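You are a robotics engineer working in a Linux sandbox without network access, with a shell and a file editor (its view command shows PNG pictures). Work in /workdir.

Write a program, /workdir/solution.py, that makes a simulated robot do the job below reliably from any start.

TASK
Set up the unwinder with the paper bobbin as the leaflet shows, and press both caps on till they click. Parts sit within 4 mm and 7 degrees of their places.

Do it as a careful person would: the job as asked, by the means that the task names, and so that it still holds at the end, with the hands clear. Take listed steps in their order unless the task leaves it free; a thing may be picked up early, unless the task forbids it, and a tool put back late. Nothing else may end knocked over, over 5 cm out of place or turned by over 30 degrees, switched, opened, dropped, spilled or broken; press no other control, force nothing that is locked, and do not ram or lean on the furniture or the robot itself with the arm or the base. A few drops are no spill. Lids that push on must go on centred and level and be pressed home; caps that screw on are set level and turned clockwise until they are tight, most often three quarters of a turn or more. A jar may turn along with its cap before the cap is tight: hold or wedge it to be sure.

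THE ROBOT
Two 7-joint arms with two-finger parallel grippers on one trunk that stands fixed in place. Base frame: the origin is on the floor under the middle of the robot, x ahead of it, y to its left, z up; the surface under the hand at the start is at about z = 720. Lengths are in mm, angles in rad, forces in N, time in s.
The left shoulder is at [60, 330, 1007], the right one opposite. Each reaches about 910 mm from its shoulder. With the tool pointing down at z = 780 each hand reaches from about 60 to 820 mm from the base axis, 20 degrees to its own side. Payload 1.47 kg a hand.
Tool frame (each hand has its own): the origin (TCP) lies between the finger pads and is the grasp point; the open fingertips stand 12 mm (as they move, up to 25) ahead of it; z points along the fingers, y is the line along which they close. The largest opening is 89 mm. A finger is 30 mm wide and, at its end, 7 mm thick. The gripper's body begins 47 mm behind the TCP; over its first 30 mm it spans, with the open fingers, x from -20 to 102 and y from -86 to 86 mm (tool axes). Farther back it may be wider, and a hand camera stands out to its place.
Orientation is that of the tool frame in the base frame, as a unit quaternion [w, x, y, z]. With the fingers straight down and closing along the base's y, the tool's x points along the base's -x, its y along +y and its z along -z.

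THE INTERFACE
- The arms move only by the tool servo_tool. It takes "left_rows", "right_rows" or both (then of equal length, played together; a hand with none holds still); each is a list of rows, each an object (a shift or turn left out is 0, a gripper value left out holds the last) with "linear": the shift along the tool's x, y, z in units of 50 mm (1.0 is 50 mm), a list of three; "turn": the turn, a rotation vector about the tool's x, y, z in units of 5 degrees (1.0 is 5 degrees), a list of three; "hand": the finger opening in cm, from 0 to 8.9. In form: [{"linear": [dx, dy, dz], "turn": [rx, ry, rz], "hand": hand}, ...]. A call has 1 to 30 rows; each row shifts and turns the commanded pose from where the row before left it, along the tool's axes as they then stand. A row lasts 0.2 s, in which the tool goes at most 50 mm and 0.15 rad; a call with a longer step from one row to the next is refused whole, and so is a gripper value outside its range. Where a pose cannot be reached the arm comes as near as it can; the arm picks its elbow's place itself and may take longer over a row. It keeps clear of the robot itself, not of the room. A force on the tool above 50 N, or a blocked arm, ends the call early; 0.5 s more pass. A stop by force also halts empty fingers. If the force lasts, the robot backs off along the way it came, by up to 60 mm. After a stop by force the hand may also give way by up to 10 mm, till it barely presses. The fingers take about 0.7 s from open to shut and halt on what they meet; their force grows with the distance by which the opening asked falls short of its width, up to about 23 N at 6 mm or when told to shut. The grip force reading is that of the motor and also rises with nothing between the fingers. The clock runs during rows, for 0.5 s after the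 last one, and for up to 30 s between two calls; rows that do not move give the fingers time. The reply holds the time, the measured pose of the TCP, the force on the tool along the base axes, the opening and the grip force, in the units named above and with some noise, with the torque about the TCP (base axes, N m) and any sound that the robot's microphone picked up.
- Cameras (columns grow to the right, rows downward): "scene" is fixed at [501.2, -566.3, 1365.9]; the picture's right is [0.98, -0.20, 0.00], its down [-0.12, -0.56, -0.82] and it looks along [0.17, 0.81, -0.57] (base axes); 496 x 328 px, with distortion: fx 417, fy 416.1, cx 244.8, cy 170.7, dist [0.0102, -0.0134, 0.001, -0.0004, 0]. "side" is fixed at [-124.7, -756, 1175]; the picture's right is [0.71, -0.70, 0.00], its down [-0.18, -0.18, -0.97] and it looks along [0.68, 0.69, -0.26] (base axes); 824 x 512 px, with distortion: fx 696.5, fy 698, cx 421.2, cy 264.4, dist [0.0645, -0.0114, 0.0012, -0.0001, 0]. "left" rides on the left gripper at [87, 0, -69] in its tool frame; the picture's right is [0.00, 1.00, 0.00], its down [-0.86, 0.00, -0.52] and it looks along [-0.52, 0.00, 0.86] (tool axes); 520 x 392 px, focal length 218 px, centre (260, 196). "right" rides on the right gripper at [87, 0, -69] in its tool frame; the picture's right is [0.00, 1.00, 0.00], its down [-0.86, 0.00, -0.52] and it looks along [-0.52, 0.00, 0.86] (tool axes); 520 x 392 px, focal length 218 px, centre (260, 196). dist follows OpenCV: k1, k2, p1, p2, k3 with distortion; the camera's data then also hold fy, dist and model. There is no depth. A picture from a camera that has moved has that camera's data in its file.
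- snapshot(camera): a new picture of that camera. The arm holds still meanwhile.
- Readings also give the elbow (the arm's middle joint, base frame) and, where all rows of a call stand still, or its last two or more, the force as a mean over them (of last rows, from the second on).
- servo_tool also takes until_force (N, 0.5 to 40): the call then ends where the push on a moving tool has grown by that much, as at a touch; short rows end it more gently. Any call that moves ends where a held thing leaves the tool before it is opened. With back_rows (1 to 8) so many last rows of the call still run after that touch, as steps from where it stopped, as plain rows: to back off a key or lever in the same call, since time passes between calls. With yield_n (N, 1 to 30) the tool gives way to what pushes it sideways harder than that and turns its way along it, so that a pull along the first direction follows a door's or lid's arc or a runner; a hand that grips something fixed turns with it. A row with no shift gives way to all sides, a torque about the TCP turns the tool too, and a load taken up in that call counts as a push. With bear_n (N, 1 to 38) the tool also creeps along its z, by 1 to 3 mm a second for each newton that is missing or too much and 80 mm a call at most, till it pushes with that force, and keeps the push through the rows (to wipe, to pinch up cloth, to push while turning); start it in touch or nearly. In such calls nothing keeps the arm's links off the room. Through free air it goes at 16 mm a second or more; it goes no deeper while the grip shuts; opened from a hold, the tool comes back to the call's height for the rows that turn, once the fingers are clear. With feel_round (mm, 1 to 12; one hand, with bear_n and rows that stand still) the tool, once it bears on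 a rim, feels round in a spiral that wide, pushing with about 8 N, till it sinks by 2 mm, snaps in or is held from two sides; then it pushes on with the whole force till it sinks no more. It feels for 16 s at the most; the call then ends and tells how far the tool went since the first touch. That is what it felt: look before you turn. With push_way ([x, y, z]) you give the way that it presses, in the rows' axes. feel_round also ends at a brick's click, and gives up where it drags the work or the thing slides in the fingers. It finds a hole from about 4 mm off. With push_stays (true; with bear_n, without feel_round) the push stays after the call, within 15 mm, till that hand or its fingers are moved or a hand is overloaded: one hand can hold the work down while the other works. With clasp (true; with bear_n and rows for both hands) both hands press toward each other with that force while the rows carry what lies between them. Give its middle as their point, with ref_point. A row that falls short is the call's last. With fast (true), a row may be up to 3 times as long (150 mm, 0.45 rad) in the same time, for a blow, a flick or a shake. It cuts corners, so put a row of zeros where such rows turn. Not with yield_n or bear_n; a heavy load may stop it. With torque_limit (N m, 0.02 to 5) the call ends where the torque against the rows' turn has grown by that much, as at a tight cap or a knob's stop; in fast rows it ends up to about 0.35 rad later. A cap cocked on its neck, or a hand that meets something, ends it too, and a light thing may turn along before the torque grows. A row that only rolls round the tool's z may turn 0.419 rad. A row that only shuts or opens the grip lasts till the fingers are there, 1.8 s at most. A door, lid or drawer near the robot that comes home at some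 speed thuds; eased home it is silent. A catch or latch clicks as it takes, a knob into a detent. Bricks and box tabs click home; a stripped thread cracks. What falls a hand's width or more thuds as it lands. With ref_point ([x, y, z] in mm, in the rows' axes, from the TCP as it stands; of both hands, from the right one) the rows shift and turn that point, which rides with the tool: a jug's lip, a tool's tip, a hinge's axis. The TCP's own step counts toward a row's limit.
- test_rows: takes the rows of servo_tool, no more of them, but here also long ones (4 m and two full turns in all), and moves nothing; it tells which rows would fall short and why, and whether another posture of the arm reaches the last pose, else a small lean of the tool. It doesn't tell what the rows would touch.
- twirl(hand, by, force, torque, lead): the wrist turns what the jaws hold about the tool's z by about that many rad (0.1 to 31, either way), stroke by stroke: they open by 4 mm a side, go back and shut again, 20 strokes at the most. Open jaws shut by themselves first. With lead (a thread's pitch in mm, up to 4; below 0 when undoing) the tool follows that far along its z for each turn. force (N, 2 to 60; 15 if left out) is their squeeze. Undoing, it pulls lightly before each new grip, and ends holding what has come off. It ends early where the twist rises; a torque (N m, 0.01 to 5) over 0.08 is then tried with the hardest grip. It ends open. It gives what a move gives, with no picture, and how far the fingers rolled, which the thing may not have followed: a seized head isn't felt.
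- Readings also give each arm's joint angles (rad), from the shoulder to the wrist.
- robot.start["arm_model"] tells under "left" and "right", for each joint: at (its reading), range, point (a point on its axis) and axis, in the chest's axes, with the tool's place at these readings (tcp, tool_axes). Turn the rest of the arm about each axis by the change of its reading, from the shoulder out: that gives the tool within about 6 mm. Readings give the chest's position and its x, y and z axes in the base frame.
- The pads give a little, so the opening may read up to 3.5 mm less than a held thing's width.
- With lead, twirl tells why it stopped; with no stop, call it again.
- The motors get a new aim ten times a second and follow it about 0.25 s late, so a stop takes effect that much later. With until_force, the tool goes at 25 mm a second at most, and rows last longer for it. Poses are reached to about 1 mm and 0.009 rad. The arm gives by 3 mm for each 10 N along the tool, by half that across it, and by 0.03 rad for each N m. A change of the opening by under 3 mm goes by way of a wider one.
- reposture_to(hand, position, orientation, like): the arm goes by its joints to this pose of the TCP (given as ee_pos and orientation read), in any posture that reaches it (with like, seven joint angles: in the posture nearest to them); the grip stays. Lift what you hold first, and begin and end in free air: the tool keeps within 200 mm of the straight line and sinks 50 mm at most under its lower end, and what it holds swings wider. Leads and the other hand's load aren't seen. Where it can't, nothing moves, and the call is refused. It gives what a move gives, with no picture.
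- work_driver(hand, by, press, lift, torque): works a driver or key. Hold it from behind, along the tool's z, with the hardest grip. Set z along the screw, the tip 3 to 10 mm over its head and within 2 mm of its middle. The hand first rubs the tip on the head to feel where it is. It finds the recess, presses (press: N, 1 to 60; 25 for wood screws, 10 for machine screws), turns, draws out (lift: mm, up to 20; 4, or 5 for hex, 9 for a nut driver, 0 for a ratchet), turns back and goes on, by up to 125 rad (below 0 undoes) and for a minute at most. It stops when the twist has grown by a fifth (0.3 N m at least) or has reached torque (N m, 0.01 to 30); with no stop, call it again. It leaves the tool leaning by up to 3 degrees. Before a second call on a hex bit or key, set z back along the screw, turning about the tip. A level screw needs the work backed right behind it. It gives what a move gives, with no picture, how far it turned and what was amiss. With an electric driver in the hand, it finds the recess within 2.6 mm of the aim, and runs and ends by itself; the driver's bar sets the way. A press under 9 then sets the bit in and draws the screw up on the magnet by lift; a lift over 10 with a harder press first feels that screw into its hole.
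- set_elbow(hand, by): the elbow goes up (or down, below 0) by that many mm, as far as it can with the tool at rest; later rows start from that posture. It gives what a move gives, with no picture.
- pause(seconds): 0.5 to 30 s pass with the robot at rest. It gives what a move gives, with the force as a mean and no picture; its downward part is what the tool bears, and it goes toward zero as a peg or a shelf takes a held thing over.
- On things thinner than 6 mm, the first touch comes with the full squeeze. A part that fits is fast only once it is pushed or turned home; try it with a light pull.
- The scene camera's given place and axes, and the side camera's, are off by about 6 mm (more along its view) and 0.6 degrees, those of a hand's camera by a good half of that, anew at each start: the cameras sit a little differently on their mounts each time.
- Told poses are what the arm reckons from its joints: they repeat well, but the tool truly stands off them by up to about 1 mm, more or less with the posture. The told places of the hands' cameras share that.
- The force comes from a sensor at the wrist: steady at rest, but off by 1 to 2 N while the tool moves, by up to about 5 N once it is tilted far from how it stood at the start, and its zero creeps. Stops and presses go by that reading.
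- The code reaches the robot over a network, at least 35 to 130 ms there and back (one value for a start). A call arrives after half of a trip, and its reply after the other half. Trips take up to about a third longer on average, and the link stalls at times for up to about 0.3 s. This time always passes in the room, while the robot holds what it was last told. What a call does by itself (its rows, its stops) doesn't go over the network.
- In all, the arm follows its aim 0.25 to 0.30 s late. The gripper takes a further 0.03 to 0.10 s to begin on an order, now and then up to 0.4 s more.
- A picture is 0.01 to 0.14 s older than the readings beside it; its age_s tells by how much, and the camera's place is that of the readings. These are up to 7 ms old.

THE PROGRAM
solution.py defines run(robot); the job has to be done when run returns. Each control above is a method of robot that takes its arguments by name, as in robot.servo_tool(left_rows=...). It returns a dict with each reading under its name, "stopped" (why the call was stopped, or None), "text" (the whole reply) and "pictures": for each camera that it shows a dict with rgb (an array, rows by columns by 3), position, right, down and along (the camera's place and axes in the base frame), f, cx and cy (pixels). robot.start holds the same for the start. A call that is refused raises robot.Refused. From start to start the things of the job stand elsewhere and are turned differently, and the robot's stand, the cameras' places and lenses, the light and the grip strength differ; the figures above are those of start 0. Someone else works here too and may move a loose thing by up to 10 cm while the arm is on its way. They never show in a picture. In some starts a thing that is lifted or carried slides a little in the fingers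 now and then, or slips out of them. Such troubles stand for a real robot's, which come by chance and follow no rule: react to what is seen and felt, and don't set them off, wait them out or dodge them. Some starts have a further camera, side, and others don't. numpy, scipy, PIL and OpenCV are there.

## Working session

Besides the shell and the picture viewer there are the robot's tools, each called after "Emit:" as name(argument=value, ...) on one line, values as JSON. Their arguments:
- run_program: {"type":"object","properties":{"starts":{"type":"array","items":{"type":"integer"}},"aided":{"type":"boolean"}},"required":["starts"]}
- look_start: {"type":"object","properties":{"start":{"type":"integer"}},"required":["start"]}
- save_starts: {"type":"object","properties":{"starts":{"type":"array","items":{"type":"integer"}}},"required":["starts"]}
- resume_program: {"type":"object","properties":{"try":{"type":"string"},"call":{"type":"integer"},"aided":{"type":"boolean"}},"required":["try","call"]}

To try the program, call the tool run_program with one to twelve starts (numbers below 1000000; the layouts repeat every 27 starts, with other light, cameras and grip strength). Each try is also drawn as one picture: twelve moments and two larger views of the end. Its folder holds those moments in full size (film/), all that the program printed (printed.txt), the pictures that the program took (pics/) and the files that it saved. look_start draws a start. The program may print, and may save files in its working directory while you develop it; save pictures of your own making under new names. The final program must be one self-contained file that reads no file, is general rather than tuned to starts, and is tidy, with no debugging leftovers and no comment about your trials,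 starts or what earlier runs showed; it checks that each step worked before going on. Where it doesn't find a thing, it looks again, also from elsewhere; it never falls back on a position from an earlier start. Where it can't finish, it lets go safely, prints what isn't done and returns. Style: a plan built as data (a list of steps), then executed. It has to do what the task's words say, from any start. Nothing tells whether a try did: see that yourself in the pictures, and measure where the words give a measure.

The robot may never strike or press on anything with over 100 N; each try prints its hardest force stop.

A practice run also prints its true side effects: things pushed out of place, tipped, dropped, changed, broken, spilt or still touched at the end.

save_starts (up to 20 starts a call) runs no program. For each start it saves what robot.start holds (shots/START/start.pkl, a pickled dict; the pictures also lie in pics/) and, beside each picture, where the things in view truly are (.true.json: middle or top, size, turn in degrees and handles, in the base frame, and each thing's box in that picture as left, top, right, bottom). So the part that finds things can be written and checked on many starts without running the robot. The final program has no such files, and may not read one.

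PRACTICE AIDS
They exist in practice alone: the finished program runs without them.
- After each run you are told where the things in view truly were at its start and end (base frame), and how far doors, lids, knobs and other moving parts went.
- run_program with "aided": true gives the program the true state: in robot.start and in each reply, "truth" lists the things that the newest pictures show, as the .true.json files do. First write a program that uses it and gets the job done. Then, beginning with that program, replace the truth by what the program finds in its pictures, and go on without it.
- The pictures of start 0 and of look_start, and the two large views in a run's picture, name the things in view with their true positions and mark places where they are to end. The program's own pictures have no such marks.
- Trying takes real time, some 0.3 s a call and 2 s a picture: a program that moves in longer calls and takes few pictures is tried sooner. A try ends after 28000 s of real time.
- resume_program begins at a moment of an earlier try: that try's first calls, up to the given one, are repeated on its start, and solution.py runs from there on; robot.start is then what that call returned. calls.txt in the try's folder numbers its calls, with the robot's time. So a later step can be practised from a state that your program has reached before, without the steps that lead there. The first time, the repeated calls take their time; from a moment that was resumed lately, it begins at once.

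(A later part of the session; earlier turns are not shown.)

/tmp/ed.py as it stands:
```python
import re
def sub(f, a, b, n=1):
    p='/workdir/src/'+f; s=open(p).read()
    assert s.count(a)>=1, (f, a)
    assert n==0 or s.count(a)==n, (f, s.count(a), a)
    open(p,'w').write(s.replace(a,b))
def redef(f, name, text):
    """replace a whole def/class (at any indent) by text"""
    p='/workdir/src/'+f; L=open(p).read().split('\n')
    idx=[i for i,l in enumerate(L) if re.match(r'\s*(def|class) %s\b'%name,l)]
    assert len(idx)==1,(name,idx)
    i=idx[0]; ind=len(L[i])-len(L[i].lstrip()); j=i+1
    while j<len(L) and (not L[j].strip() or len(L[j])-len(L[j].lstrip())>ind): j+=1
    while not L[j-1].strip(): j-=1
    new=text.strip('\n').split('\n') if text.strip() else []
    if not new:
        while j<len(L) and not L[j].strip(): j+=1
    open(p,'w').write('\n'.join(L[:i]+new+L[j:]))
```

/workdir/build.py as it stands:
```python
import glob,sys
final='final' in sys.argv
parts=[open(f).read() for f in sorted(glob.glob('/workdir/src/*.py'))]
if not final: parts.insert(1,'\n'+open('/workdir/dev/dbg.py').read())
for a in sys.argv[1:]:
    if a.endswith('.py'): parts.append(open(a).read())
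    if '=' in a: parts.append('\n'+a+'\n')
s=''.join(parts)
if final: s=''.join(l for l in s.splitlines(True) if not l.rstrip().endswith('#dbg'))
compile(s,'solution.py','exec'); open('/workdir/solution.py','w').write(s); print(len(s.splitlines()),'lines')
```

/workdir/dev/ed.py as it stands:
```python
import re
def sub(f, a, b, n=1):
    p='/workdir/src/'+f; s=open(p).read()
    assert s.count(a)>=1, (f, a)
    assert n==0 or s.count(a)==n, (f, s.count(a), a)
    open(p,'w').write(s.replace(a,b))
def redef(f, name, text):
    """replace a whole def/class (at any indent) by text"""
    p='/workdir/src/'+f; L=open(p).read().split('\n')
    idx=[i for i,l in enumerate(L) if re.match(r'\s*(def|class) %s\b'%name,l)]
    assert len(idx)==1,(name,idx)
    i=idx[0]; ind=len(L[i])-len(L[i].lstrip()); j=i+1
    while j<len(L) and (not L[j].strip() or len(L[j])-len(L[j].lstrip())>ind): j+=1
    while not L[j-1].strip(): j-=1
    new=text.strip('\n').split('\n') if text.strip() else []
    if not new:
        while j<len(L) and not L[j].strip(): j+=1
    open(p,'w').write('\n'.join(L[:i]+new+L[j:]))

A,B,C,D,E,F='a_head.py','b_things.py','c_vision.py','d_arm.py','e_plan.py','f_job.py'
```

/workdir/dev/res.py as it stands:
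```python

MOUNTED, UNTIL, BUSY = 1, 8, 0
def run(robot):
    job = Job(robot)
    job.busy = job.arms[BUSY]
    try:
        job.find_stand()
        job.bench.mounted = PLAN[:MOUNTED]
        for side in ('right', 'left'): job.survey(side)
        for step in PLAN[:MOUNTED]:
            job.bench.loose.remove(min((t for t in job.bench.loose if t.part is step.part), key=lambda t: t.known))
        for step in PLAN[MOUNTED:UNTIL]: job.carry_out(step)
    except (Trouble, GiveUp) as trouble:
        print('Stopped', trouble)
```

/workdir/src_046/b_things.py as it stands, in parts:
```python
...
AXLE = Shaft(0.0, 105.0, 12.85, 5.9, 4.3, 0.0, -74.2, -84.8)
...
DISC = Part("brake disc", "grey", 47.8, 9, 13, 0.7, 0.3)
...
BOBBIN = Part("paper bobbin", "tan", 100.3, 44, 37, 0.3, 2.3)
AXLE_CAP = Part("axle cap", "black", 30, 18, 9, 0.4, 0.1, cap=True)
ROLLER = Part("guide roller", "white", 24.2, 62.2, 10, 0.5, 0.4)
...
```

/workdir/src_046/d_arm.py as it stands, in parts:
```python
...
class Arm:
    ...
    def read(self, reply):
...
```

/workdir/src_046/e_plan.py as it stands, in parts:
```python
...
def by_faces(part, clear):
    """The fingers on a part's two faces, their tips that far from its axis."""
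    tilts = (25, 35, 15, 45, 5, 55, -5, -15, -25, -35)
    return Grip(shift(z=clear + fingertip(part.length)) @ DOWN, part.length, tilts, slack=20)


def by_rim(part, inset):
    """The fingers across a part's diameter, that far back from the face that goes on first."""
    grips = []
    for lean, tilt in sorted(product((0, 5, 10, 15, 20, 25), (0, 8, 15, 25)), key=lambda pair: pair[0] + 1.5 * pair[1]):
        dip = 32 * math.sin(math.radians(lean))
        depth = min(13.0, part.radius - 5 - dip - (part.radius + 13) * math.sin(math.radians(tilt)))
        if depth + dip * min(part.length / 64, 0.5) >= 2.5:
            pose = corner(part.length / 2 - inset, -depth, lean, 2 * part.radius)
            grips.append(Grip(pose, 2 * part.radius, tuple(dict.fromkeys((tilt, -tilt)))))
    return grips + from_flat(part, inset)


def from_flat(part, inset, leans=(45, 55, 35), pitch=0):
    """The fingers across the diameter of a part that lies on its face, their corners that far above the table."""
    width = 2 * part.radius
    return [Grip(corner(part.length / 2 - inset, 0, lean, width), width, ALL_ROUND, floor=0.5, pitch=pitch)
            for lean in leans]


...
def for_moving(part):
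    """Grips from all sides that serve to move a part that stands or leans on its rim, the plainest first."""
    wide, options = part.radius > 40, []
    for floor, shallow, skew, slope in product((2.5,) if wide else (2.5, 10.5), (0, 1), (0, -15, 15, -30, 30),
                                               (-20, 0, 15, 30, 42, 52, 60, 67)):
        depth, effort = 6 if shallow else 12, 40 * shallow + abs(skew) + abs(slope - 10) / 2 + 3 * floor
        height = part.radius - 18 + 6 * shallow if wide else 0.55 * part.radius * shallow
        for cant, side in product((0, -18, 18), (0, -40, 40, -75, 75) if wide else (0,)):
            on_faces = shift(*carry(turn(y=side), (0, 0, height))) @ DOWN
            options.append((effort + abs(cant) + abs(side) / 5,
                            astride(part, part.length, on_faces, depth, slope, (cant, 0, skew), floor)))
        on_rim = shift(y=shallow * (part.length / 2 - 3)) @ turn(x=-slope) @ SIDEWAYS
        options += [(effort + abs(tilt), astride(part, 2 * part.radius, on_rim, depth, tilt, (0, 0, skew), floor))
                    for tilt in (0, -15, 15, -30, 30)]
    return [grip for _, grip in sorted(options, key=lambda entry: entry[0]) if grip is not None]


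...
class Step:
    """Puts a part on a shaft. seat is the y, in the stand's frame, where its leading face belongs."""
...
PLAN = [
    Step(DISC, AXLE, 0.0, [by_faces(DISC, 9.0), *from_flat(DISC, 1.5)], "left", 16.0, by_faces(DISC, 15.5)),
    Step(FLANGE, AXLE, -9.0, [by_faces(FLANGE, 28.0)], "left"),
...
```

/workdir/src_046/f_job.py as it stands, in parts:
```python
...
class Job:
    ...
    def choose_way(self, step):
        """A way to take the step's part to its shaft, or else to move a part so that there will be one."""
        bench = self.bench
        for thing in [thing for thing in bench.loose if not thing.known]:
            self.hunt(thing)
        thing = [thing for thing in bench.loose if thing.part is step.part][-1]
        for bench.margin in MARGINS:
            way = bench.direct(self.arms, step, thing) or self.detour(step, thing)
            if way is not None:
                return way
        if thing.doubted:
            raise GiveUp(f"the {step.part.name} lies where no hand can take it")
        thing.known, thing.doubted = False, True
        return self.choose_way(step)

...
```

View /workdir/runs/047_start284/film.png

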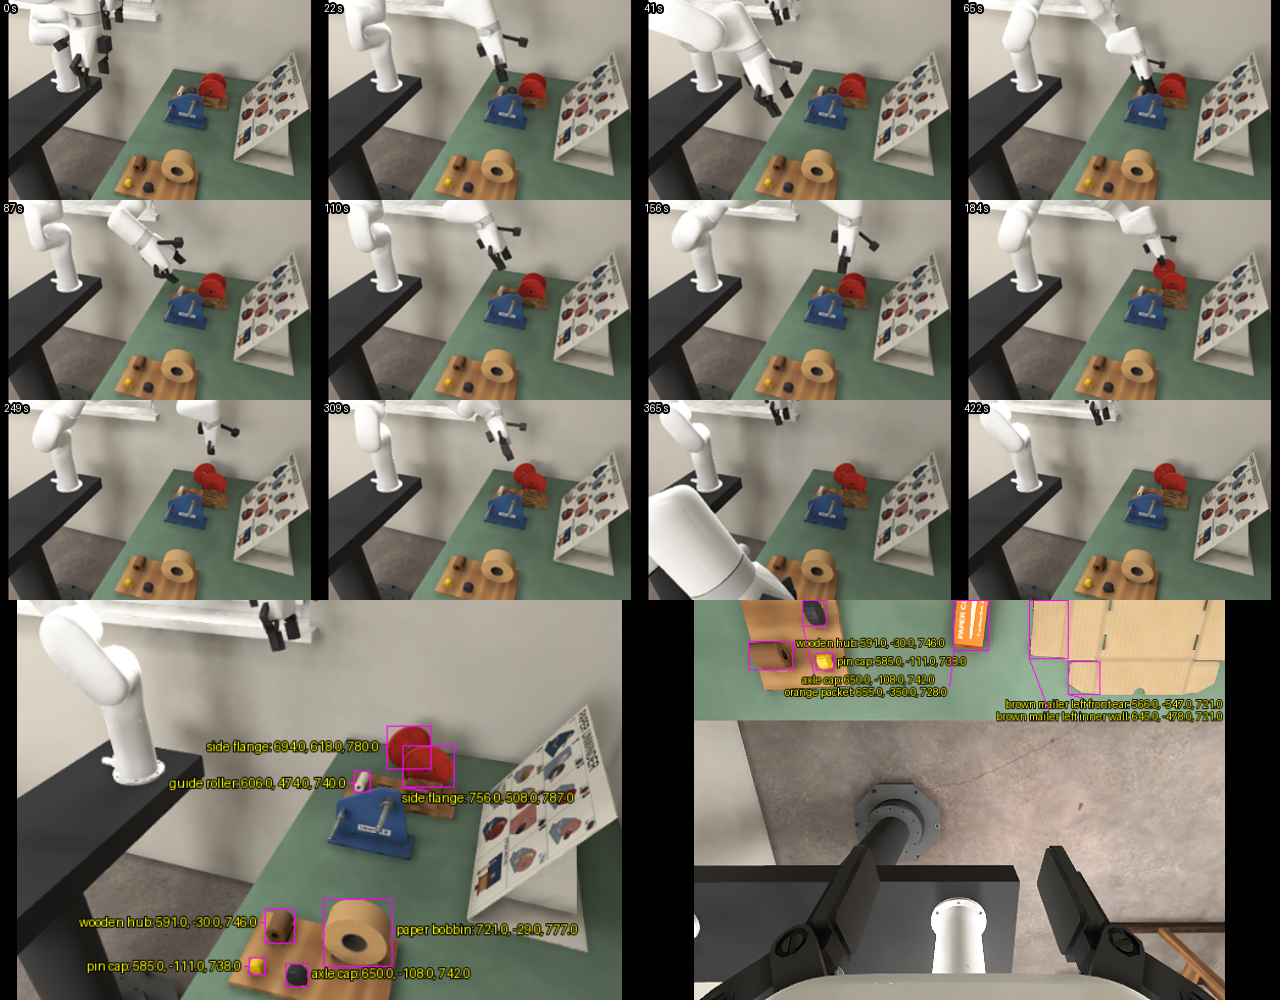

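```bash
cd /workdir && ls runs/047_start284 runs/047_start284/pics | head -80; cut -c1-170 runs/047_start284/calls.txt | sed -n 25,120p
```

```text
runs/047_start284:
calls.txt
film
film.png
pics
printed.txt
solution.py

runs/047_start284/pics:
000_left.json
000_left.png
000_right.json
000_right.png
000_scene.json
000_scene.png
000_side.json
000_side.png
006_left.json
006_left.png
009_left.json
009_left.png
012_left.json
012_left.png
014_left.json
014_left.png
016_left.json
016_left.png
024_right.json
024_right.png
026_right.json
026_right.png
029_right.json
029_right.png
031_right.json
031_right.png
036_right.json
036_right.png
042_left.json
042_left.png
046_left.json
046_left.png
048_left.json
048_left.png
057_left.json
057_left.png
064_left.json
064_left.png
067_left.json
067_left.png
072_left.json
072_left.png
077_left.json
077_left.png
081_left.json
081_left.png
086_left.json
086_left.png
091_left.json
091_left.png
096_left.json
096_left.png
100_left.json
100_left.png
105_left.json
105_left.png
109_left.json
109_left.png
111_left.json
111_left.png
120_left.json
120_left.png
131_left.json
131_left.png
135_left.json
135_left.png
140_left.json
140_left.png
144_left.json
144_left.png
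149_left.json
25 36.3 s servo_tool
26 36.4 s snapshot
27 38.6 s servo_tool
28 40.5 s reposture_to
29 41.7 s servo_tool
30 41.8 s snapshot
31 46.4 s reposture_to
32 47.5 s servo_tool
33 49.1 s reposture_to
34 50.3 s servo_tool
35 50.4 s snapshot
36 54.8 s reposture_to
37 56.6 s servo_tool
38 56.6 s snapshot
39 58.5 s servo_tool
40 58.5 s snapshot
41 60.3 s servo_tool
42 64.3 s servo_tool
43 65.5 s servo_tool
44 66.7 s servo_tool
45 68.4 s servo_tool
46 70.2 s servo_tool
47 70.3 s snapshot
48 75.3 s servo_tool
49 76.5 s servo_tool
50 78.9 s servo_tool
51 80.7 s servo_tool
52 80.8 s snapshot
53 83.0 s reposture_to
54 84.4 s servo_tool
55 84.5 s snapshot
56 87.1 s servo_tool
57 89.5 s reposture_to
58 91.8 s servo_tool
59 91.9 s snapshot
60 95.6 s servo_tool
61 97.0 s reposture_to
62 98.2 s servo_tool
63 98.3 s snapshot
64 102.5 s reposture_to
65 103.7 s servo_tool
66 103.7 s snapshot
67 107.8 s servo_tool
68 109.6 s reposture_to
69 111.3 s servo_tool
70 111.4 s snapshot
71 113.2 s servo_tool
72 115.2 s reposture_to
73 117.2 s servo_tool
74 117.2 s snapshot
75 119.2 s servo_tool
76 121.6 s reposture_to
77 123.4 s servo_tool
78 123.4 s snapshot
79 125.2 s servo_tool
80 127.3 s reposture_to
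81 128.7 s servo_tool
82 128.7 s snapshot
83 156.4 s servo_tool
84 159.3 s reposture_to
85 161.3 s servo_tool
86 161.3 s snapshot
87 164.0 s reposture_to
88 166.1 s servo_tool
89 166.2 s snapshot
90 168.0 s servo_tool
91 168.1 s snapshot
92 170.0 s servo_tool
93 173.8 s servo_tool
94 175.0 s servo_tool
95 176.0 s servo_tool
96 177.8 s servo_tool
97 179.5 s servo_tool
98 184.2 s servo_tool
99 184.2 s snapshot
100 186.9 s servo_tool
101 189.4 s servo_tool
102 190.4 s servo_tool
103 191.6 s servo_tool
104 193.7 s servo_tool
105 196.5 s servo_tool
106 198.4 s reposture_to
107 200.0 s servo_tool
108 200.1 s snapshot
109 201.7 s servo_tool
110 203.2 s reposture_to
111 205.0 s servo_tool
112 205.1 s snapshot
113 206.9 s servo_tool
114 209.5 s reposture_to
115 211.0 s servo_tool
116 211.1 s snapshot
117 212.7 s servo_tool
118 215.6 s reposture_to
119 217.1 s servo_tool
120 217.2 s snapshot
```

```bash
cd /workdir && cat dev/pm.py; ls runs/047_start284/pics/*left.png | xargs -n1 basename | tr '\n' ' '; python3 dev/pm.py 047_start284 72 77 81 86 91 96
```

```text
# pm.py rundir-prefix n n n : mosaic of a run's own pictures by number
import sys,glob
from PIL import Image
d=sorted(glob.glob('/workdir/runs/%s*'%sys.argv[1]))[0]; ns=sys.argv[2:]
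cols=3 if len(ns)>4 else 2
W=Image.new('RGB',(520*cols,392*((len(ns)+cols-1)//cols)))
for k,n in enumerate(ns): W.paste(Image.open(glob.glob(d+'/pics/%03d_*.png'%int(n))[0]).convert('RGB'),((k%cols)*520,(k//cols)*392))
W.save('/workdir/m1.png')
000_left.png 006_left.png 009_left.png 012_left.png 014_left.png 016_left.png 042_left.png 046_left.png 048_left.png 057_left.png 064_left.png 067_left.png 072_left.png 077_left.png 081_left.png 086_left.png 091_left.png 096_left.png 100_left.png 105_left.png 109_left.png 111_left.png 120_left.png 131_left.png 135_left.png 140_left.png 144_left.png 149_left.png 153_left.png 158_left.png 162_left.png 167_left.png 170_left.png 175_left.png 179_left.png 183_left.png 188_left.png 192_left.png 208_left.png 
```

View /workdir/m1.png

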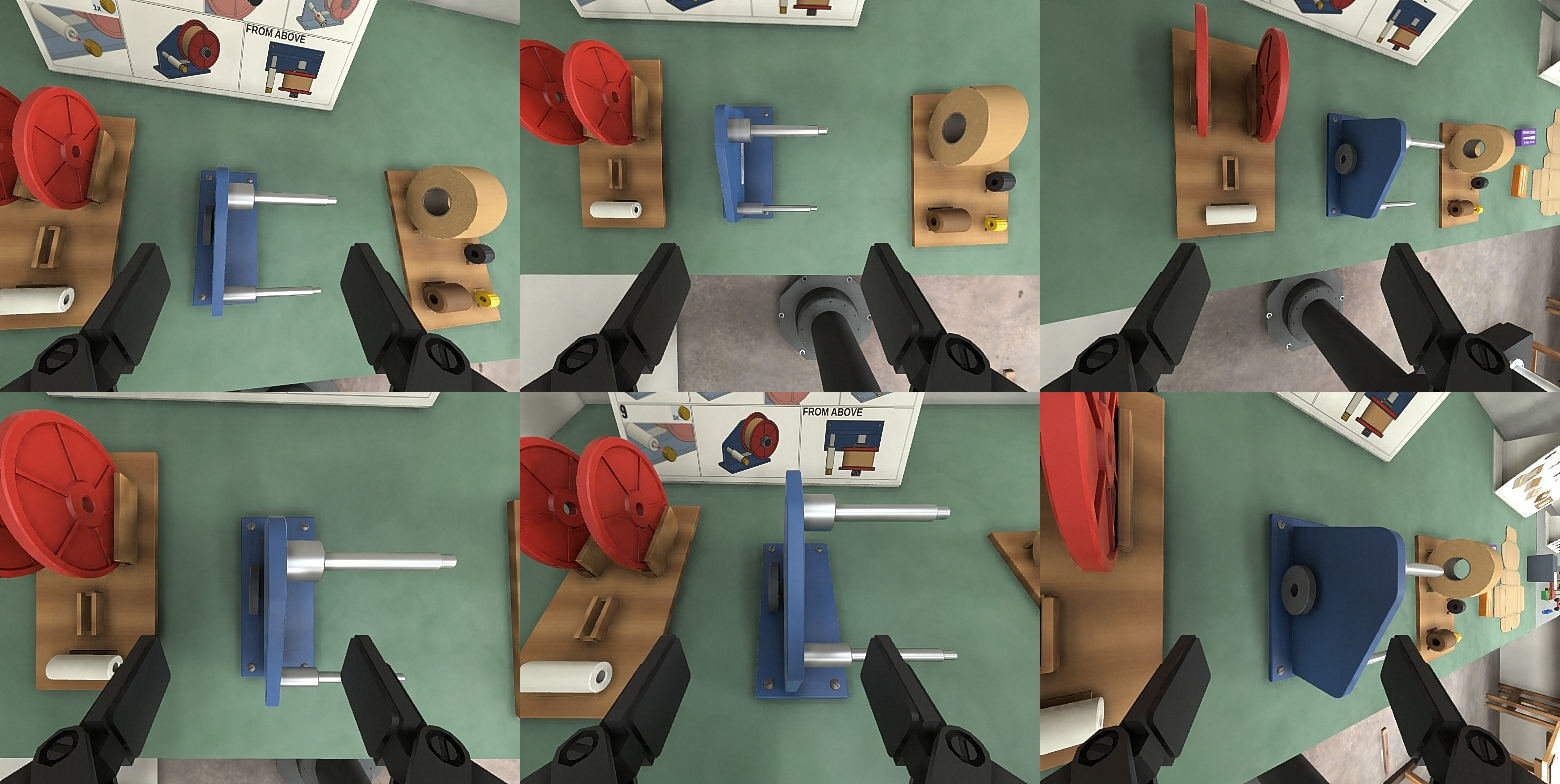

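```bash
cd /workdir && ls runs/047_start291/pics/*left.png | xargs -n1 basename | tr '\n' ' ' | cut -c1-1500; echo; grep -n "left the tool\|thud\|heard" runs/047_start291/calls.txt | head; awk '$2>380 && $2<470' runs/047_start291/calls.txt | tr '\n' ';'
```

```text
000_left.png 006_left.png 009_left.png 012_left.png 014_left.png 016_left.png 042_left.png 046_left.png 048_left.png 058_left.png 063_left.png 079_left.png 084_left.png 087_left.png 095_left.png 100_left.png 111_left.png 184_left.png 186_left.png 194_left.png 200_left.png 207_left.png 215_left.png 249_left.png 251_left.png 259_left.png 264_left.png 268_left.png 273_left.png 277_left.png 280_left.png 319_left.png 323_left.png 327_left.png 332_left.png 346_left.png 351_left.png 355_left.png 359_left.png 363_left.png 367_left.png 459_left.png 474_left.png 478_left.png 482_left.png 486_left.png 491_left.png 495_left.png 499_left.png 503_left.png 581_left.png 614_left.png 618_left.png 621_left.png 

216 383.2 s servo_tool;217 384.5 s servo_tool;218 385.6 s servo_tool;219 387.4 s servo_tool;220 389.2 s servo_tool;221 389.3 s snapshot;222 395.2 s servo_tool;223 396.4 s servo_tool;224 398.9 s servo_tool;225 402.2 s servo_tool;226 402.2 s snapshot;227 403.9 s servo_tool;228 407.0 s reposture_to;229 408.8 s servo_tool;230 408.9 s snapshot;231 412.0 s servo_tool;232 413.6 s reposture_to;233 415.4 s servo_tool;234 415.4 s snapshot;235 418.5 s servo_tool;236 420.4 s reposture_to;237 421.6 s servo_tool;238 421.7 s snapshot;239 424.7 s reposture_to;240 426.0 s servo_tool;241 426.0 s snapshot;242 429.6 s servo_tool;243 431.4 s reposture_to;244 432.6 s servo_tool;245 435.1 s reposture_to;246 437.0 s servo_tool;247 437.1 s snapshot;248 438.9 s servo_tool;249 440.5 s reposture_to;250 442.3 s servo_tool;251 442.4 s snapshot;252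 447.0 s servo_tool;253 448.6 s reposture_to;254 450.6 s servo_tool;255 450.7 s snapshot;256 452.8 s servo_tool;257 454.6 s reposture_to;258 456.4 s servo_tool;259 456.4 s snapshot;260 461.0 s servo_tool;261 464.0 s reposture_to;262 465.4 s servo_tool;263 465.4 s snapshot;264 466.9 s servo_tool;265 469.2 s reposture_to;
```

View /workdir/runs/047_start291/film.png

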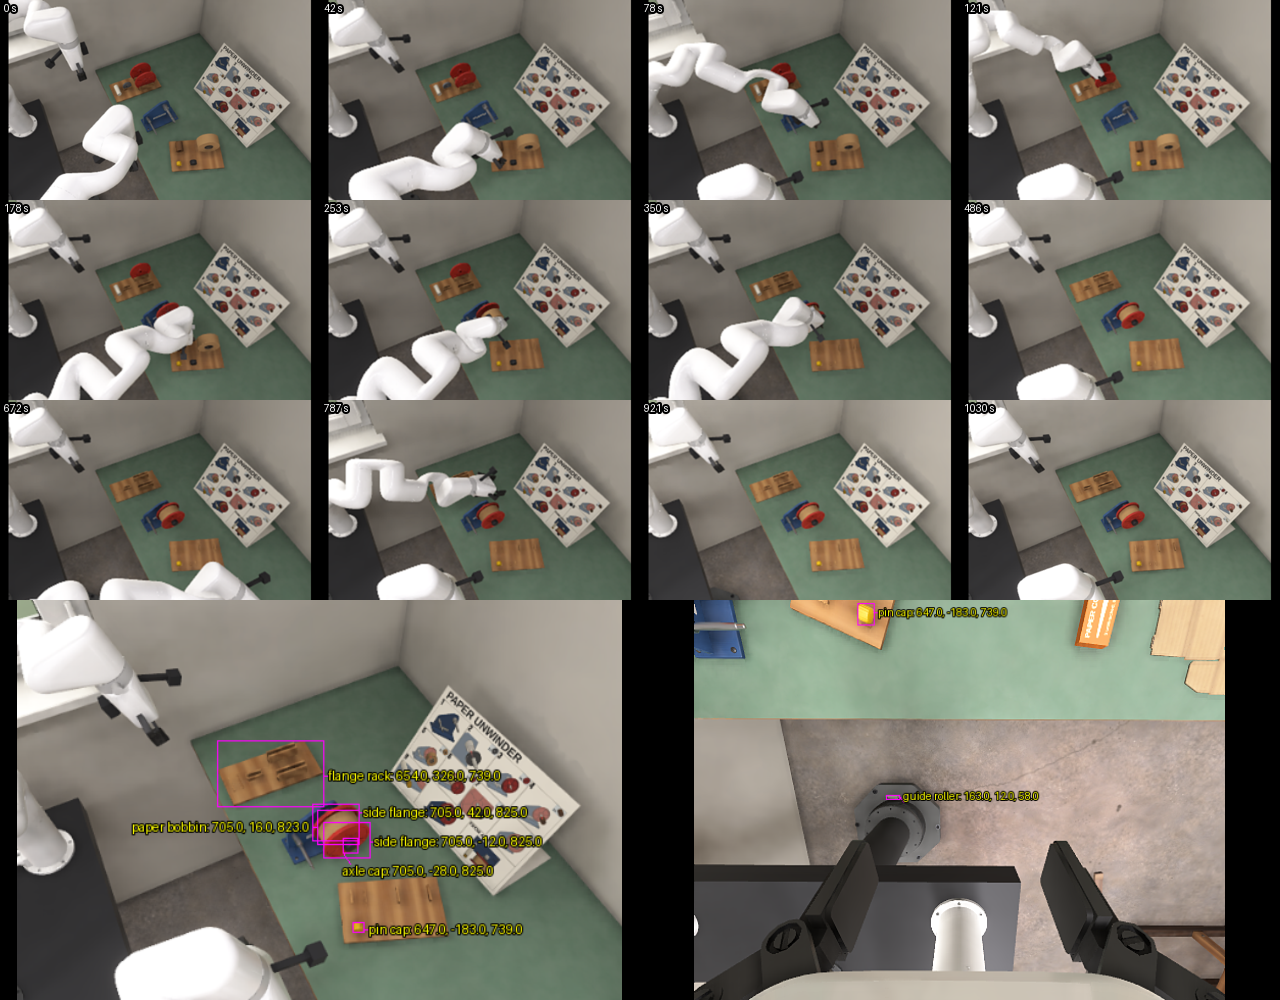

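```bash
cd /workdir && python3 - <<'E'
exec(open('/workdir/dev/ed.py').read())
sub(E_ if 'E_' in dir() else E,"    return grips + from_flat(part, inset)\n","    return grips\n")
sub(E,"""    return [grip for _, grip in sorted(options, key=lambda entry: entry[0]) if grip is not None]
""","""    grips = [grip for _, grip in sorted(options, key=lambda entry: entry[0]) if grip is not None]
    return grips if wide else grips + by_rim(part, 1.0)
""")
sub(E,"""    Step(DISC, AXLE, 0.0, [by_faces(DISC, 9.0), *from_flat(DISC, 1.5)], "left", 16.0, by_faces(DISC, 15.5)),""",
"""    Step(DISC, AXLE, 0.0, [by_faces(DISC, 9.0), *by_rim(DISC, 1.5), *from_flat(DISC, 1.5)], "left",
         16.0, by_faces(DISC, 15.5)),""")
for n,i in (("HUB","8.0"),("AXLE_CAP","3.0"),("ROLLER","15.0"),("PIN_CAP","2.0")):
    sub(E,f"by_rim({n}, {i}),",f"by_rim({n}, {i}) + from_flat({n}, {i}),")
sub(F,'''f"the {step.part.name} lies where no hand can take it"''','''f"the {step.part.name} was not found where a hand can take it"''')
E
python3 build.py dev/res.py "MOUNTED,UNTIL,BUSY=0,2,0"
```

```text
1936 lines
```

Emit:
resume_program(try="runs/047_start284", call=51, aided=true)

```text
start 284: the program ran to its end; ended at 229 s after 85 calls; force stops 0; side effects: none; picture: runs/048_start284/film.png
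truly, at the start (base frame, mm): brake disc middle [661.0, 474.0, 752.0], turned 180.0 degrees; side flange middle [756.0, 508.0, 787.0], turned 180.0 degrees; wooden hub middle [591.0, -30.0, 746.0], turned -116.0 degrees; paper bobbin middle [721.0, -29.0, 777.0], turned -116.0 degrees; side flange middle [755.0, 438.0, 787.0], turned 180.0 degrees; guide roller middle [606.0, 474.0, 740.0], turned 180.0 degrees; axle cap middle [650.0, -108.0, 742.0], turned 84.0 degrees; pin cap middle [585.0, -111.0, 738.0], turned -44.0 degrees; bobbin cradle middle [667.0, -62.0, 730.0], turned -87.0 degrees
truly, at the end (base frame, mm): brake disc middle [705.0, 251.0, 825.0], turned 0.0 degrees; side flange middle [756.0, 508.0, 787.0], turned -110.0 degrees; wooden hub middle [591.0, -30.0, 746.0], turned -116.0 degrees; paper bobbin middle [721.0, -29.0, 777.0], turned -116.0 degrees; side flange middle [705.0, 242.0, 825.0], turned 180.0 degrees; guide roller middle [606.0, 474.0, 740.0], turned -108.0 degrees; axle cap middle [650.0, -108.0, 742.0], turned 84.0 degrees; pin cap middle [585.0, -111.0, 738.0], turned -44.0 degrees; flange rack middle [706.0, 474.0, 739.0], turned -90.0 degrees; leaflet middle [989.0, 314.0, 853.0], turned -92.0 degrees; bobbin cradle middle [667.0, -62.0, 730.0], turned -87.0 degrees; orange packet middle [655.0, -350.0, 728.0], turned -6.0 degrees; brown mailer left front ear middle [566.0, -547.0, 721.0], turned to -0.0 degrees (shut 90.0, open 0.0); brown mailer left inner wall middle [645.0, -478.0, 721.0], turned to 0.0 degrees (shut 90.0, open 0.0)
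truly, parts that move: brown mailer left front ear turns from 90 (shut) to 0 (open) degrees: -0 at the start, -0 to -0 on the way, -0 at the end; brown mailer left inner wall turns from 90 (shut) to 0 (open) degrees: 0 at the start, 0 to 0 on the way, 0 at the end
```

```bash
cd /workdir && rm -rf src_046 && cp -r src src_049 && python3 build.py final && python3 dev/lint.py; cp solution.py dev/final_049.txt
```

```text
1833 lines
```

Emit:
run_program(starts=[296,297,298,299,300,301,302,303,304,305,306,307])

```text
start 296: the program ran to its end; ended at 533 s after 297 calls; force stops 0; side effects: none; picture: runs/049_start296/film.png
truly, at the start (base frame, mm): brake disc middle [708.0, 318.0, 752.0], turned -176.0 degrees; side flange middle [800.0, 359.0, 787.0], turned -176.0 degrees; wooden hub middle [558.0, -74.0, 746.0], turned -117.0 degrees; paper bobbin middle [688.0, -76.0, 777.0], turned -117.0 degrees; side flange middle [805.0, 289.0, 787.0], turned -176.0 degrees; guide roller middle [653.0, 315.0, 740.0], turned -176.0 degrees; axle cap middle [615.0, -154.0, 742.0], turned 82.0 degrees; pin cap middle [550.0, -154.0, 738.0], turned -46.0 degrees
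truly, at the end (base frame, mm): brake disc middle [705.0, 101.0, 825.0], turned -180.0 degrees; side flange middle [705.0, 38.0, 825.0], turned 180.0 degrees; wooden hub middle [705.0, 65.0, 824.0], turned 0.0 degrees; paper bobbin middle [705.0, 66.0, 823.0], turned 180.0 degrees; side flange middle [705.0, 92.0, 825.0], turned -180.0 degrees; guide roller middle [613.0, 65.0, 782.0], turned 0.0 degrees; axle cap middle [705.0, 22.0, 825.0], turned 0.0 degrees; pin cap middle [613.0, 25.0, 782.0], turned 0.0 degrees
paper bobbin: it slipped out of the fingers

start 297: the program ran to its end; ended at 657 s after 366 calls; force stops 0; side effects: none; picture: runs/049_start297/film.png
truly, at the start (base frame, mm): brake disc middle [686.0, 424.0, 752.0], turned 151.0 degrees; side flange middle [786.0, 409.0, 787.0], turned 151.0 degrees; wooden hub middle [584.0, -6.0, 746.0], turned -107.0 degrees; paper bobbin middle [712.0, 15.0, 777.0], turned -107.0 degrees; side flange middle [752.0, 347.0, 787.0], turned 151.0 degrees; guide roller middle [638.0, 451.0, 740.0], turned 151.0 degrees; axle cap middle [654.0, -75.0, 742.0], turned 93.0 degrees; pin cap middle [590.0, -87.0, 738.0], turned -36.0 degrees; bobbin cradle middle [665.0, -26.0, 730.0], turned -78.0 degrees
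truly, at the end (base frame, mm): brake disc middle [705.0, 151.0, 825.0], turned 0.0 degrees; side flange middle [705.0, 88.0, 825.0], turned 0.0 degrees; wooden hub middle [705.0, 115.0, 824.0], turned 0.0 degrees; paper bobbin middle [705.0, 116.0, 823.0], turned 0.0 degrees; side flange middle [705.0, 142.0, 824.0], turned 0.0 degrees; guide roller middle [613.0, 115.0, 782.0], turned 0.0 degrees; axle cap middle [705.0, 72.0, 825.0], turned 0.0 degrees; pin cap middle [613.0, 75.0, 782.0], turned 0.0 degrees; orange packet middle [655.0, -450.0, 728.0], turned -6.0 degrees
truly, parts that move: brown mailer left inner wall turns from 90 (shut) to 0 (open) degrees: 0 at the start, 0 to 0 on the way, 0 at the end

start 298: the program ran to its end; ended at 864 s after 475 calls; force stops 0; side effects: none; picture: runs/049_start298/film.png
truly, at the start (base frame, mm): brake disc middle [709.0, 361.0, 752.0], turned -172.0 degrees; side flange middle [798.0, 409.0, 787.0], turned -172.0 degrees; wooden hub middle [637.0, -138.0, 746.0], turned -111.0 degrees; paper bobbin middle [767.0, -128.0, 777.0], turned -111.0 degrees; side flange middle [808.0, 340.0, 787.0], turned -172.0 degrees; guide roller middle [654.0, 354.0, 740.0], turned -172.0 degrees; axle cap middle [702.0, -212.0, 742.0], turned 88.0 degrees; pin cap middle [637.0, -219.0, 738.0], turned -40.0 degrees; brown mailer left front ear middle [566.0, -647.0, 721.0], turned to -0.0 degrees (shut 90.0, open 0.0); brown mailer left inner wall middle [645.0, -578.0, 721.0], turned to 0.0 degrees (shut 90.0, open 0.0); brown mailer left wall top middle [645.0, -608.0, 721.0], turned to 0.0 degrees (shut 90.0, open 0.0); brown mailer front wall middle [565.0, -750.0, 721.0], turned to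 0.0 degrees (shut 90.0, open 0.0); brown mailer left outer wall middle [645.0, -639.0, 721.0], turned to -0.0 degrees (shut 90.0, open 0.0); orange packet middle [655.0, -450.0, 728.0], turned -6.0 degrees
truly, at the end (base frame, mm): brake disc middle [705.0, 151.0, 824.0], turned 180.0 degrees; side flange middle [705.0, 88.0, 824.0], turned 180.0 degrees; wooden hub middle [705.0, 115.0, 824.0], turned 0.0 degrees; paper bobbin middle [705.0, 116.0, 823.0], turned 0.0 degrees; side flange middle [705.0, 142.0, 825.0], turned 180.0 degrees; guide roller middle [613.0, 115.0, 782.0], turned 0.0 degrees; axle cap middle [705.0, 72.0, 825.0], turned 0.0 degrees; pin cap middle [613.0, 75.0, 782.0], turned 0.0 degrees; orange packet middle [655.0, -450.0, 728.0], turned -6.0 degrees
truly, parts that move: brown mailer left front ear turns from 90 (shut) to 0 (open) degrees: -0 at the start, -0 to -0 on the way, -0 at the end; brown mailer left inner wall turns from 90 (shut) to 0 (open) degrees: 0 at the start, 0 to 0 on the way, 0 at the end; brown mailer left wall top turns from 90 (shut) to 0 (open) degrees: 0 at the start, 0 to 0 on the way, 0 at the end; brown mailer front wall turns from 90 (shut) to 0 (open) degrees: 0 at the start, 0 to 0 on the way, 0 at the end; brown mailer left outer wall turns from 90 (shut) to 0 (open) degrees: -0 at the start, -0 to -0 on the way, -0 at the end; brown mailer left back ear turns from 90 (shut) to 0 (open) degrees: 0 at the start, 0 to 0 on the way, 0 at the end; brown mailer left lid wing turns from 90 (shut) to 0 (open) degrees: 0 at the start, 0 to 0 on the way, 0 at the end
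paper bobbin: it slipped out of the fingers
paper bobbin: it slipped out of the fingers
side flange: it slipped out of the fingers
axle cap: it is not between the fingers

start 299: the program ran to its end; ended at 458 s after 261 calls; force stops 0; side effects: none; picture: runs/049_start299/film.png
truly, at the start (base frame, mm): brake disc middle [693.0, 383.0, 752.0], turned 152.0 degrees; side flange middle [793.0, 369.0, 787.0], turned 152.0 degrees; wooden hub middle [661.0, -64.0, 746.0], turned -113.0 degrees; paper bobbin middle [791.0, -57.0, 777.0], turned -113.0 degrees; side flange middle [760.0, 307.0, 787.0], turned 152.0 degrees; guide roller middle [644.0, 408.0, 740.0], turned 152.0 degrees; axle cap middle [724.0, -139.0, 742.0], turned 87.0 degrees; pin cap middle [659.0, -144.0, 738.0], turned -42.0 degrees; flange rack middle [732.0, 362.0, 739.0], turned -118.0 degrees; bobbin cradle middle [739.0, -92.0, 730.0], turned -85.0 degrees
truly, at the end (base frame, mm): brake disc middle [705.0, 101.0, 824.0], turned 0.0 degrees; side flange middle [705.0, 38.0, 825.0], turned 180.0 degrees; wooden hub middle [705.0, 65.0, 824.0], turned 0.0 degrees; paper bobbin middle [705.0, 66.0, 823.0], turned 180.0 degrees; side flange middle [705.0, 92.0, 825.0], turned 0.0 degrees; guide roller middle [613.0, 65.0, 782.0], turned 0.0 degrees; axle cap middle [705.0, 22.0, 825.0], turned 0.0 degrees; pin cap middle [613.0, 25.0, 782.0], turned 0.0 degrees

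start 300: the program ran to its end; ended at 466 s after 263 calls; force stops 0; side effects: none; picture: runs/049_start300/film.png
truly, at the start (base frame, mm): brake disc middle [665.0, 323.0, 752.0], turned 173.0 degrees; side flange middle [764.0, 347.0, 787.0], turned 173.0 degrees; wooden hub middle [687.0, -228.0, 746.0], turned -112.0 degrees; paper bobbin middle [816.0, -219.0, 777.0], turned -112.0 degrees; side flange middle [755.0, 277.0, 787.0], turned 173.0 degrees; guide roller middle [610.0, 329.0, 740.0], turned 173.0 degrees; axle cap middle [750.0, -302.0, 742.0], turned 87.0 degrees; pin cap middle [685.0, -308.0, 738.0], turned -41.0 degrees; brown mailer left front ear middle [566.0, -747.0, 721.0], turned to -0.0 degrees (shut 90.0, open 0.0); brown mailer left inner wall middle [645.0, -678.0, 721.0], turned to 0.0 degrees (shut 90.0, open 0.0); brown mailer left wall top middle [645.0, -708.0, 721.0], turned to 0.0 degrees (shut 90.0, open 0.0); brown mailer left outer wall middle [645.0, -739.0, 721.0], turned to -0.0 degrees (shut 90.0, open 0.0); brown mailer front wall middle [565.0, -850.0, 721.0], turned to 0.0 degrees (shut 90.0, open 0.0); orange packet middle [655.0, -550.0, 728.0], turned -6.0 degrees; brown mailer middle [645.0, -850.0, 721.0], turned -90.0 degrees; brown mailer left back ear middle [723.0, -748.0, 721.0], turned to 0.0 degrees (shut 90.0, open 0.0)
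truly, at the end (base frame, mm): brake disc middle [705.0, 51.0, 824.0], turned 0.0 degrees; side flange middle [705.0, -12.0, 824.0], turned 180.0 degrees; wooden hub middle [705.0, 15.0, 824.0], turned 0.0 degrees; paper bobbin middle [705.0, 16.0, 823.0], turned 0.0 degrees; side flange middle [705.0, 42.0, 825.0], turned 0.0 degrees; guide roller middle [613.0, 15.0, 782.0], turned 0.0 degrees; axle cap middle [705.0, -28.0, 825.0], turned 0.0 degrees; pin cap middle [613.0, -25.0, 782.0], turned 0.0 degrees
truly, parts that move: brown mailer left front ear turns from 90 (shut) to 0 (open) degrees: -0 at the start, -0 to -0 on the way, -0 at the end; brown mailer left inner wall turns from 90 (shut) to 0 (open) degrees: 0 at the start, 0 to 0 on the way, 0 at the end; brown mailer left wall top turns from 90 (shut) to 0 (open) degrees: 0 at the start, 0 to 0 on the way, 0 at the end; brown mailer left outer wall turns from 90 (shut) to 0 (open) degrees: -0 at the start, -0 to -0 on the way, -0 at the end; brown mailer front wall turns from 90 (shut) to 0 (open) degrees: 0 at the start, 0 to 0 on the way, 0 at the end; brown mailer left back ear turns from 90 (shut) to 0 (open) degrees: 0 at the start, 0 to 0 on the way, 0 at the end

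start 301: the program ran to its end; ended at 467 s after 264 calls; force stops 0; side effects: none; picture: runs/049_start301/film.png
truly, at the start (base frame, mm): brake disc middle [632.0, 397.0, 752.0], turned -180.0 degrees; side flange middle [727.0, 433.0, 787.0], turned -180.0 degrees; wooden hub middle [685.0, 38.0, 746.0], turned -107.0 degrees; paper bobbin middle [813.0, 60.0, 777.0], turned -107.0 degrees; side flange middle [728.0, 363.0, 787.0], turned -180.0 degrees; guide roller middle [577.0, 397.0, 740.0], turned -180.0 degrees; axle cap middle [755.0, -30.0, 742.0], turned 93.0 degrees; pin cap middle [692.0, -42.0, 738.0], turned -35.0 degrees; flange rack middle [677.0, 397.0, 739.0], turned -90.0 degrees
truly, at the end (base frame, mm): brake disc middle [705.0, 201.0, 824.0], turned 0.0 degrees; side flange middle [705.0, 138.0, 825.0], turned 180.0 degrees; wooden hub middle [705.0, 165.0, 825.0], turned 0.0 degrees; paper bobbin middle [705.0, 166.0, 823.0], turned 0.0 degrees; side flange middle [705.0, 192.0, 825.0], turned 0.0 degrees; guide roller middle [613.0, 165.0, 782.0], turned 0.0 degrees; axle cap middle [705.0, 122.0, 825.0], turned 0.0 degrees; pin cap middle [613.0, 125.0, 782.0], turned 0.0 degrees; orange packet middle [655.0, -400.0, 728.0], turned -6.0 degrees; flange rack middle [677.0, 397.0, 739.0], turned -90.0 degrees
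truly, parts that move: brown mailer left inner wall turns from 90 (shut) to 0 (open) degrees: 0 at the start, 0 to 0 on the way, 0 at the end

start 302: the program ran to its end; ended at 458 s after 261 calls; force stops 0; side effects: none; picture: runs/049_start302/film.png
truly, at the start (base frame, mm): brake disc middle [655.0, 281.0, 752.0], turned 168.0 degrees; side flange middle [756.0, 295.0, 787.0], turned 168.0 degrees; wooden hub middle [684.0, -163.0, 746.0], turned -131.0 degrees; paper bobbin middle [810.0, -197.0, 777.0], turned -131.0 degrees; side flange middle [741.0, 227.0, 787.0], turned 168.0 degrees; guide roller middle [602.0, 293.0, 740.0], turned 168.0 degrees; axle cap middle [720.0, -255.0, 742.0], turned 69.0 degrees; pin cap middle [657.0, -239.0, 738.0], turned -60.0 degrees
truly, at the end (base frame, mm): brake disc middle [705.0, 51.0, 824.0], turned 0.0 degrees; side flange middle [705.0, -12.0, 824.0], turned 180.0 degrees; wooden hub middle [705.0, 15.0, 824.0], turned 0.0 degrees; paper bobbin middle [705.0, 16.0, 823.0], turned 0.0 degrees; side flange middle [705.0, 42.0, 825.0], turned 0.0 degrees; guide roller middle [613.0, 15.0, 782.0], turned 0.0 degrees; axle cap middle [705.0, -28.0, 825.0], turned 0.0 degrees; pin cap middle [613.0, -25.0, 782.0], turned 0.0 degrees

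start 303: the program ran to its end; ended at 504 s after 276 calls; force stops 0; side effects: none; picture: runs/049_start303/film.png
truly, at the start (base frame, mm): brake disc middle [661.0, 222.0, 752.0], turned -170.0 degrees; side flange middle [749.0, 273.0, 787.0], turned -170.0 degrees; wooden hub middle [624.0, -204.0, 746.0], turned -119.0 degrees; paper bobbin middle [754.0, -211.0, 777.0], turned -119.0 degrees; side flange middle [761.0, 204.0, 787.0], turned -170.0 degrees; guide roller middle [607.0, 213.0, 740.0], turned -170.0 degrees; axle cap middle [678.0, -286.0, 742.0], turned 80.0 degrees; pin cap middle [613.0, -284.0, 738.0], turned -48.0 degrees; bobbin cradle middle [698.0, -240.0, 730.0], turned -91.0 degrees; flange rack middle [705.0, 230.0, 739.0], turned -80.0 degrees
truly, at the end (base frame, mm): brake disc middle [705.0, 51.0, 824.0], turned 0.0 degrees; side flange middle [705.0, -12.0, 824.0], turned -180.0 degrees; wooden hub middle [705.0, 15.0, 824.0], turned 0.0 degrees; paper bobbin middle [705.0, 16.0, 824.0], turned -179.0 degrees; side flange middle [705.0, 42.0, 825.0], turned 0.0 degrees; guide roller middle [613.0, 15.0, 782.0], turned 0.0 degrees; axle cap middle [705.0, -28.0, 825.0], turned 0.0 degrees; pin cap middle [613.0, -25.0, 782.0], turned 0.0 degrees

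start 304: the program ran to its end; ended at 553 s after 326 calls; force stops 0; side effects: none; picture: runs/049_start304/film.png
truly, at the start (base frame, mm): brake disc middle [654.0, 305.0, 752.0], turned -176.0 degrees; side flange middle [746.0, 348.0, 787.0], turned -176.0 degrees; wooden hub middle [630.0, -81.0, 746.0], turned -131.0 degrees; paper bobbin middle [756.0, -115.0, 777.0], turned -131.0 degrees; side flange middle [751.0, 278.0, 787.0], turned -176.0 degrees; guide roller middle [599.0, 301.0, 740.0], turned -176.0 degrees; axle cap middle [666.0, -173.0, 742.0], turned 68.0 degrees; pin cap middle [603.0, -157.0, 738.0], turned -60.0 degrees; brown mailer left front ear middle [566.0, -697.0, 721.0], turned to -0.0 degrees (shut 90.0, open 0.0); brown mailer left inner wall middle [645.0, -628.0, 721.0], turned to 0.0 degrees (shut 90.0, open 0.0); orange packet middle [655.0, -500.0, 728.0], turned -6.0 degrees; brown mailer left wall top middle [645.0, -658.0, 721.0], turned to 0.0 degrees (shut 90.0, open 0.0)
truly, at the end (base frame, mm): brake disc middle [705.0, 101.0, 824.0], turned 0.0 degrees; side flange middle [705.0, 38.0, 825.0], turned 180.0 degrees; wooden hub middle [705.0, 65.0, 824.0], turned 0.0 degrees; paper bobbin middle [705.0, 66.0, 823.0], turned 0.0 degrees; side flange middle [705.0, 92.0, 824.0], turned 180.0 degrees; guide roller middle [613.0, 65.0, 782.0], turned 0.0 degrees; axle cap middle [705.0, 22.0, 825.0], turned 0.0 degrees; pin cap middle [613.0, 25.0, 782.0], turned 0.0 degrees
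truly, parts that move: brown mailer left front ear turns from 90 (shut) to 0 (open) degrees: -0 at the start, -0 to -0 on the way, -0 at the end; brown mailer left inner wall turns from 90 (shut) to 0 (open) degrees: 0 at the start, 0 to 0 on the way, 0 at the end; brown mailer left wall top turns from 90 (shut) to 0 (open) degrees: 0 at the start, 0 to 0 on the way, 0 at the end
side flange: it is not between the fingers

start 305: the program ran to its end; ended at 516 s after 287 calls; force stops 0; side effects: none; picture: runs/049_start305/film.png
truly, at the start (base frame, mm): brake disc middle [645.0, 271.0, 752.0], turned -174.0 degrees; side flange middle [736.0, 315.0, 787.0], turned -174.0 degrees; wooden hub middle [688.0, -101.0, 746.0], turned -153.0 degrees; paper bobbin middle [792.0, -179.0, 777.0], turned -153.0 degrees; side flange middle [743.0, 246.0, 787.0], turned -174.0 degrees; guide roller middle [591.0, 265.0, 740.0], turned -174.0 degrees; axle cap middle [687.0, -199.0, 742.0], turned 47.0 degrees; pin cap middle [634.0, -161.0, 738.0], turned -82.0 degrees
truly, at the end (base frame, mm): brake disc middle [705.0, 101.0, 824.0], turned 0.0 degrees; side flange middle [705.0, 38.0, 825.0], turned -180.0 degrees; wooden hub middle [705.0, 65.0, 825.0], turned 0.0 degrees; paper bobbin middle [705.0, 66.0, 823.0], turned 0.0 degrees; side flange middle [705.0, 92.0, 825.0], turned 0.0 degrees; guide roller middle [613.0, 65.0, 782.0], turned 0.0 degrees; axle cap middle [705.0, 22.0, 825.0], turned 0.0 degrees; pin cap middle [613.0, 25.0, 782.0], turned 180.0 degrees
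truly, parts that move: brown mailer left inner wall turns from 90 (shut) to 0 (open) degrees: 0 at the start, 0 to 0 on the way, 0 at the end

start 306: the program ran to its end; ended at 566 s after 324 calls; force stops 0; side effects: none; picture: runs/049_start306/film.png
truly, at the start (base frame, mm): brake disc middle [659.0, 229.0, 752.0], turned -156.0 degrees; side flange middle [732.0, 299.0, 787.0], turned -156.0 degrees; wooden hub middle [610.0, -226.0, 746.0], turned -120.0 degrees; paper bobbin middle [740.0, -235.0, 777.0], turned -120.0 degrees; side flange middle [760.0, 235.0, 787.0], turned -156.0 degrees; guide roller middle [608.0, 207.0, 740.0], turned -156.0 degrees; axle cap middle [662.0, -308.0, 742.0], turned 79.0 degrees; pin cap middle [598.0, -305.0, 738.0], turned -49.0 degrees
truly, at the end (base frame, mm): side flange middle [705.0, -12.0, 825.0], turned 0.0 degrees; wooden hub middle [705.0, 15.0, 825.0], turned 0.0 degrees; paper bobbin middle [705.0, 16.0, 823.0], turned -179.0 degrees; side flange middle [705.0, 42.0, 825.0], turned 0.0 degrees; guide roller middle [613.0, 15.0, 782.0], turned 0.0 degrees; axle cap middle [705.0, -28.0, 825.0], turned 0.0 degrees; pin cap middle [613.0, -25.0, 782.0], turned 0.0 degrees; bobbin cradle middle [684.0, -263.0, 730.0], turned -92.0 degrees
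truly, parts that move: brown mailer left inner wall turns from 90 (shut) to 0 (open) degrees: 0 at the start, 0 to 0 on the way, 0 at the end; brown mailer left wall top turns from 90 (shut) to 0 (open) degrees: 0 at the start, 0 to 0 on the way, 0 at the end; brown mailer left outer wall turns from 90 (shut) to 0 (open) degrees: -0 at the start, -0 to -0 on the way, -0 at the end; brown mailer left back ear turns from 90 (shut) to 0 (open) degrees: 0 at the start, 0 to 0 on the way, 0 at the end
axle cap: it is not between the fingers

start 307: the program ran to its end; ended at 509 s after 291 calls; force stops 0; side effects: none; picture: runs/049_start307/film.png
truly, at the start (base frame, mm): brake disc middle [635.0, 273.0, 752.0], turned 165.0 degrees; side flange middle [735.0, 282.0, 787.0], turned 165.0 degrees; wooden hub middle [610.0, -80.0, 746.0], turned -140.0 degrees; paper bobbin middle [730.0, -132.0, 777.0], turned -140.0 degrees; side flange middle [717.0, 214.0, 787.0], turned 165.0 degrees; guide roller middle [581.0, 287.0, 740.0], turned 165.0 degrees; axle cap middle [632.0, -176.0, 742.0], turned 60.0 degrees; pin cap middle [572.0, -151.0, 738.0], turned -68.0 degrees; flange rack middle [678.0, 261.0, 739.0], turned -105.0 degrees
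truly, at the end (base frame, mm): brake disc middle [705.0, 52.0, 824.0], turned 0.0 degrees; side flange middle [705.0, -11.0, 824.0], turned -180.0 degrees; wooden hub middle [705.0, 16.0, 824.0], turned 0.0 degrees; paper bobbin middle [705.0, 16.0, 823.0], turned 0.0 degrees; side flange middle [705.0, 43.0, 825.0], turned 0.0 degrees; guide roller middle [613.0, 15.0, 782.0], turned 0.0 degrees; axle cap middle [705.0, -28.0, 825.0], turned 0.0 degrees; pin cap middle [613.0, -25.0, 782.0], turned 0.0 degrees; flange rack middle [678.0, 261.0, 739.0], turned -105.0 degrees
```

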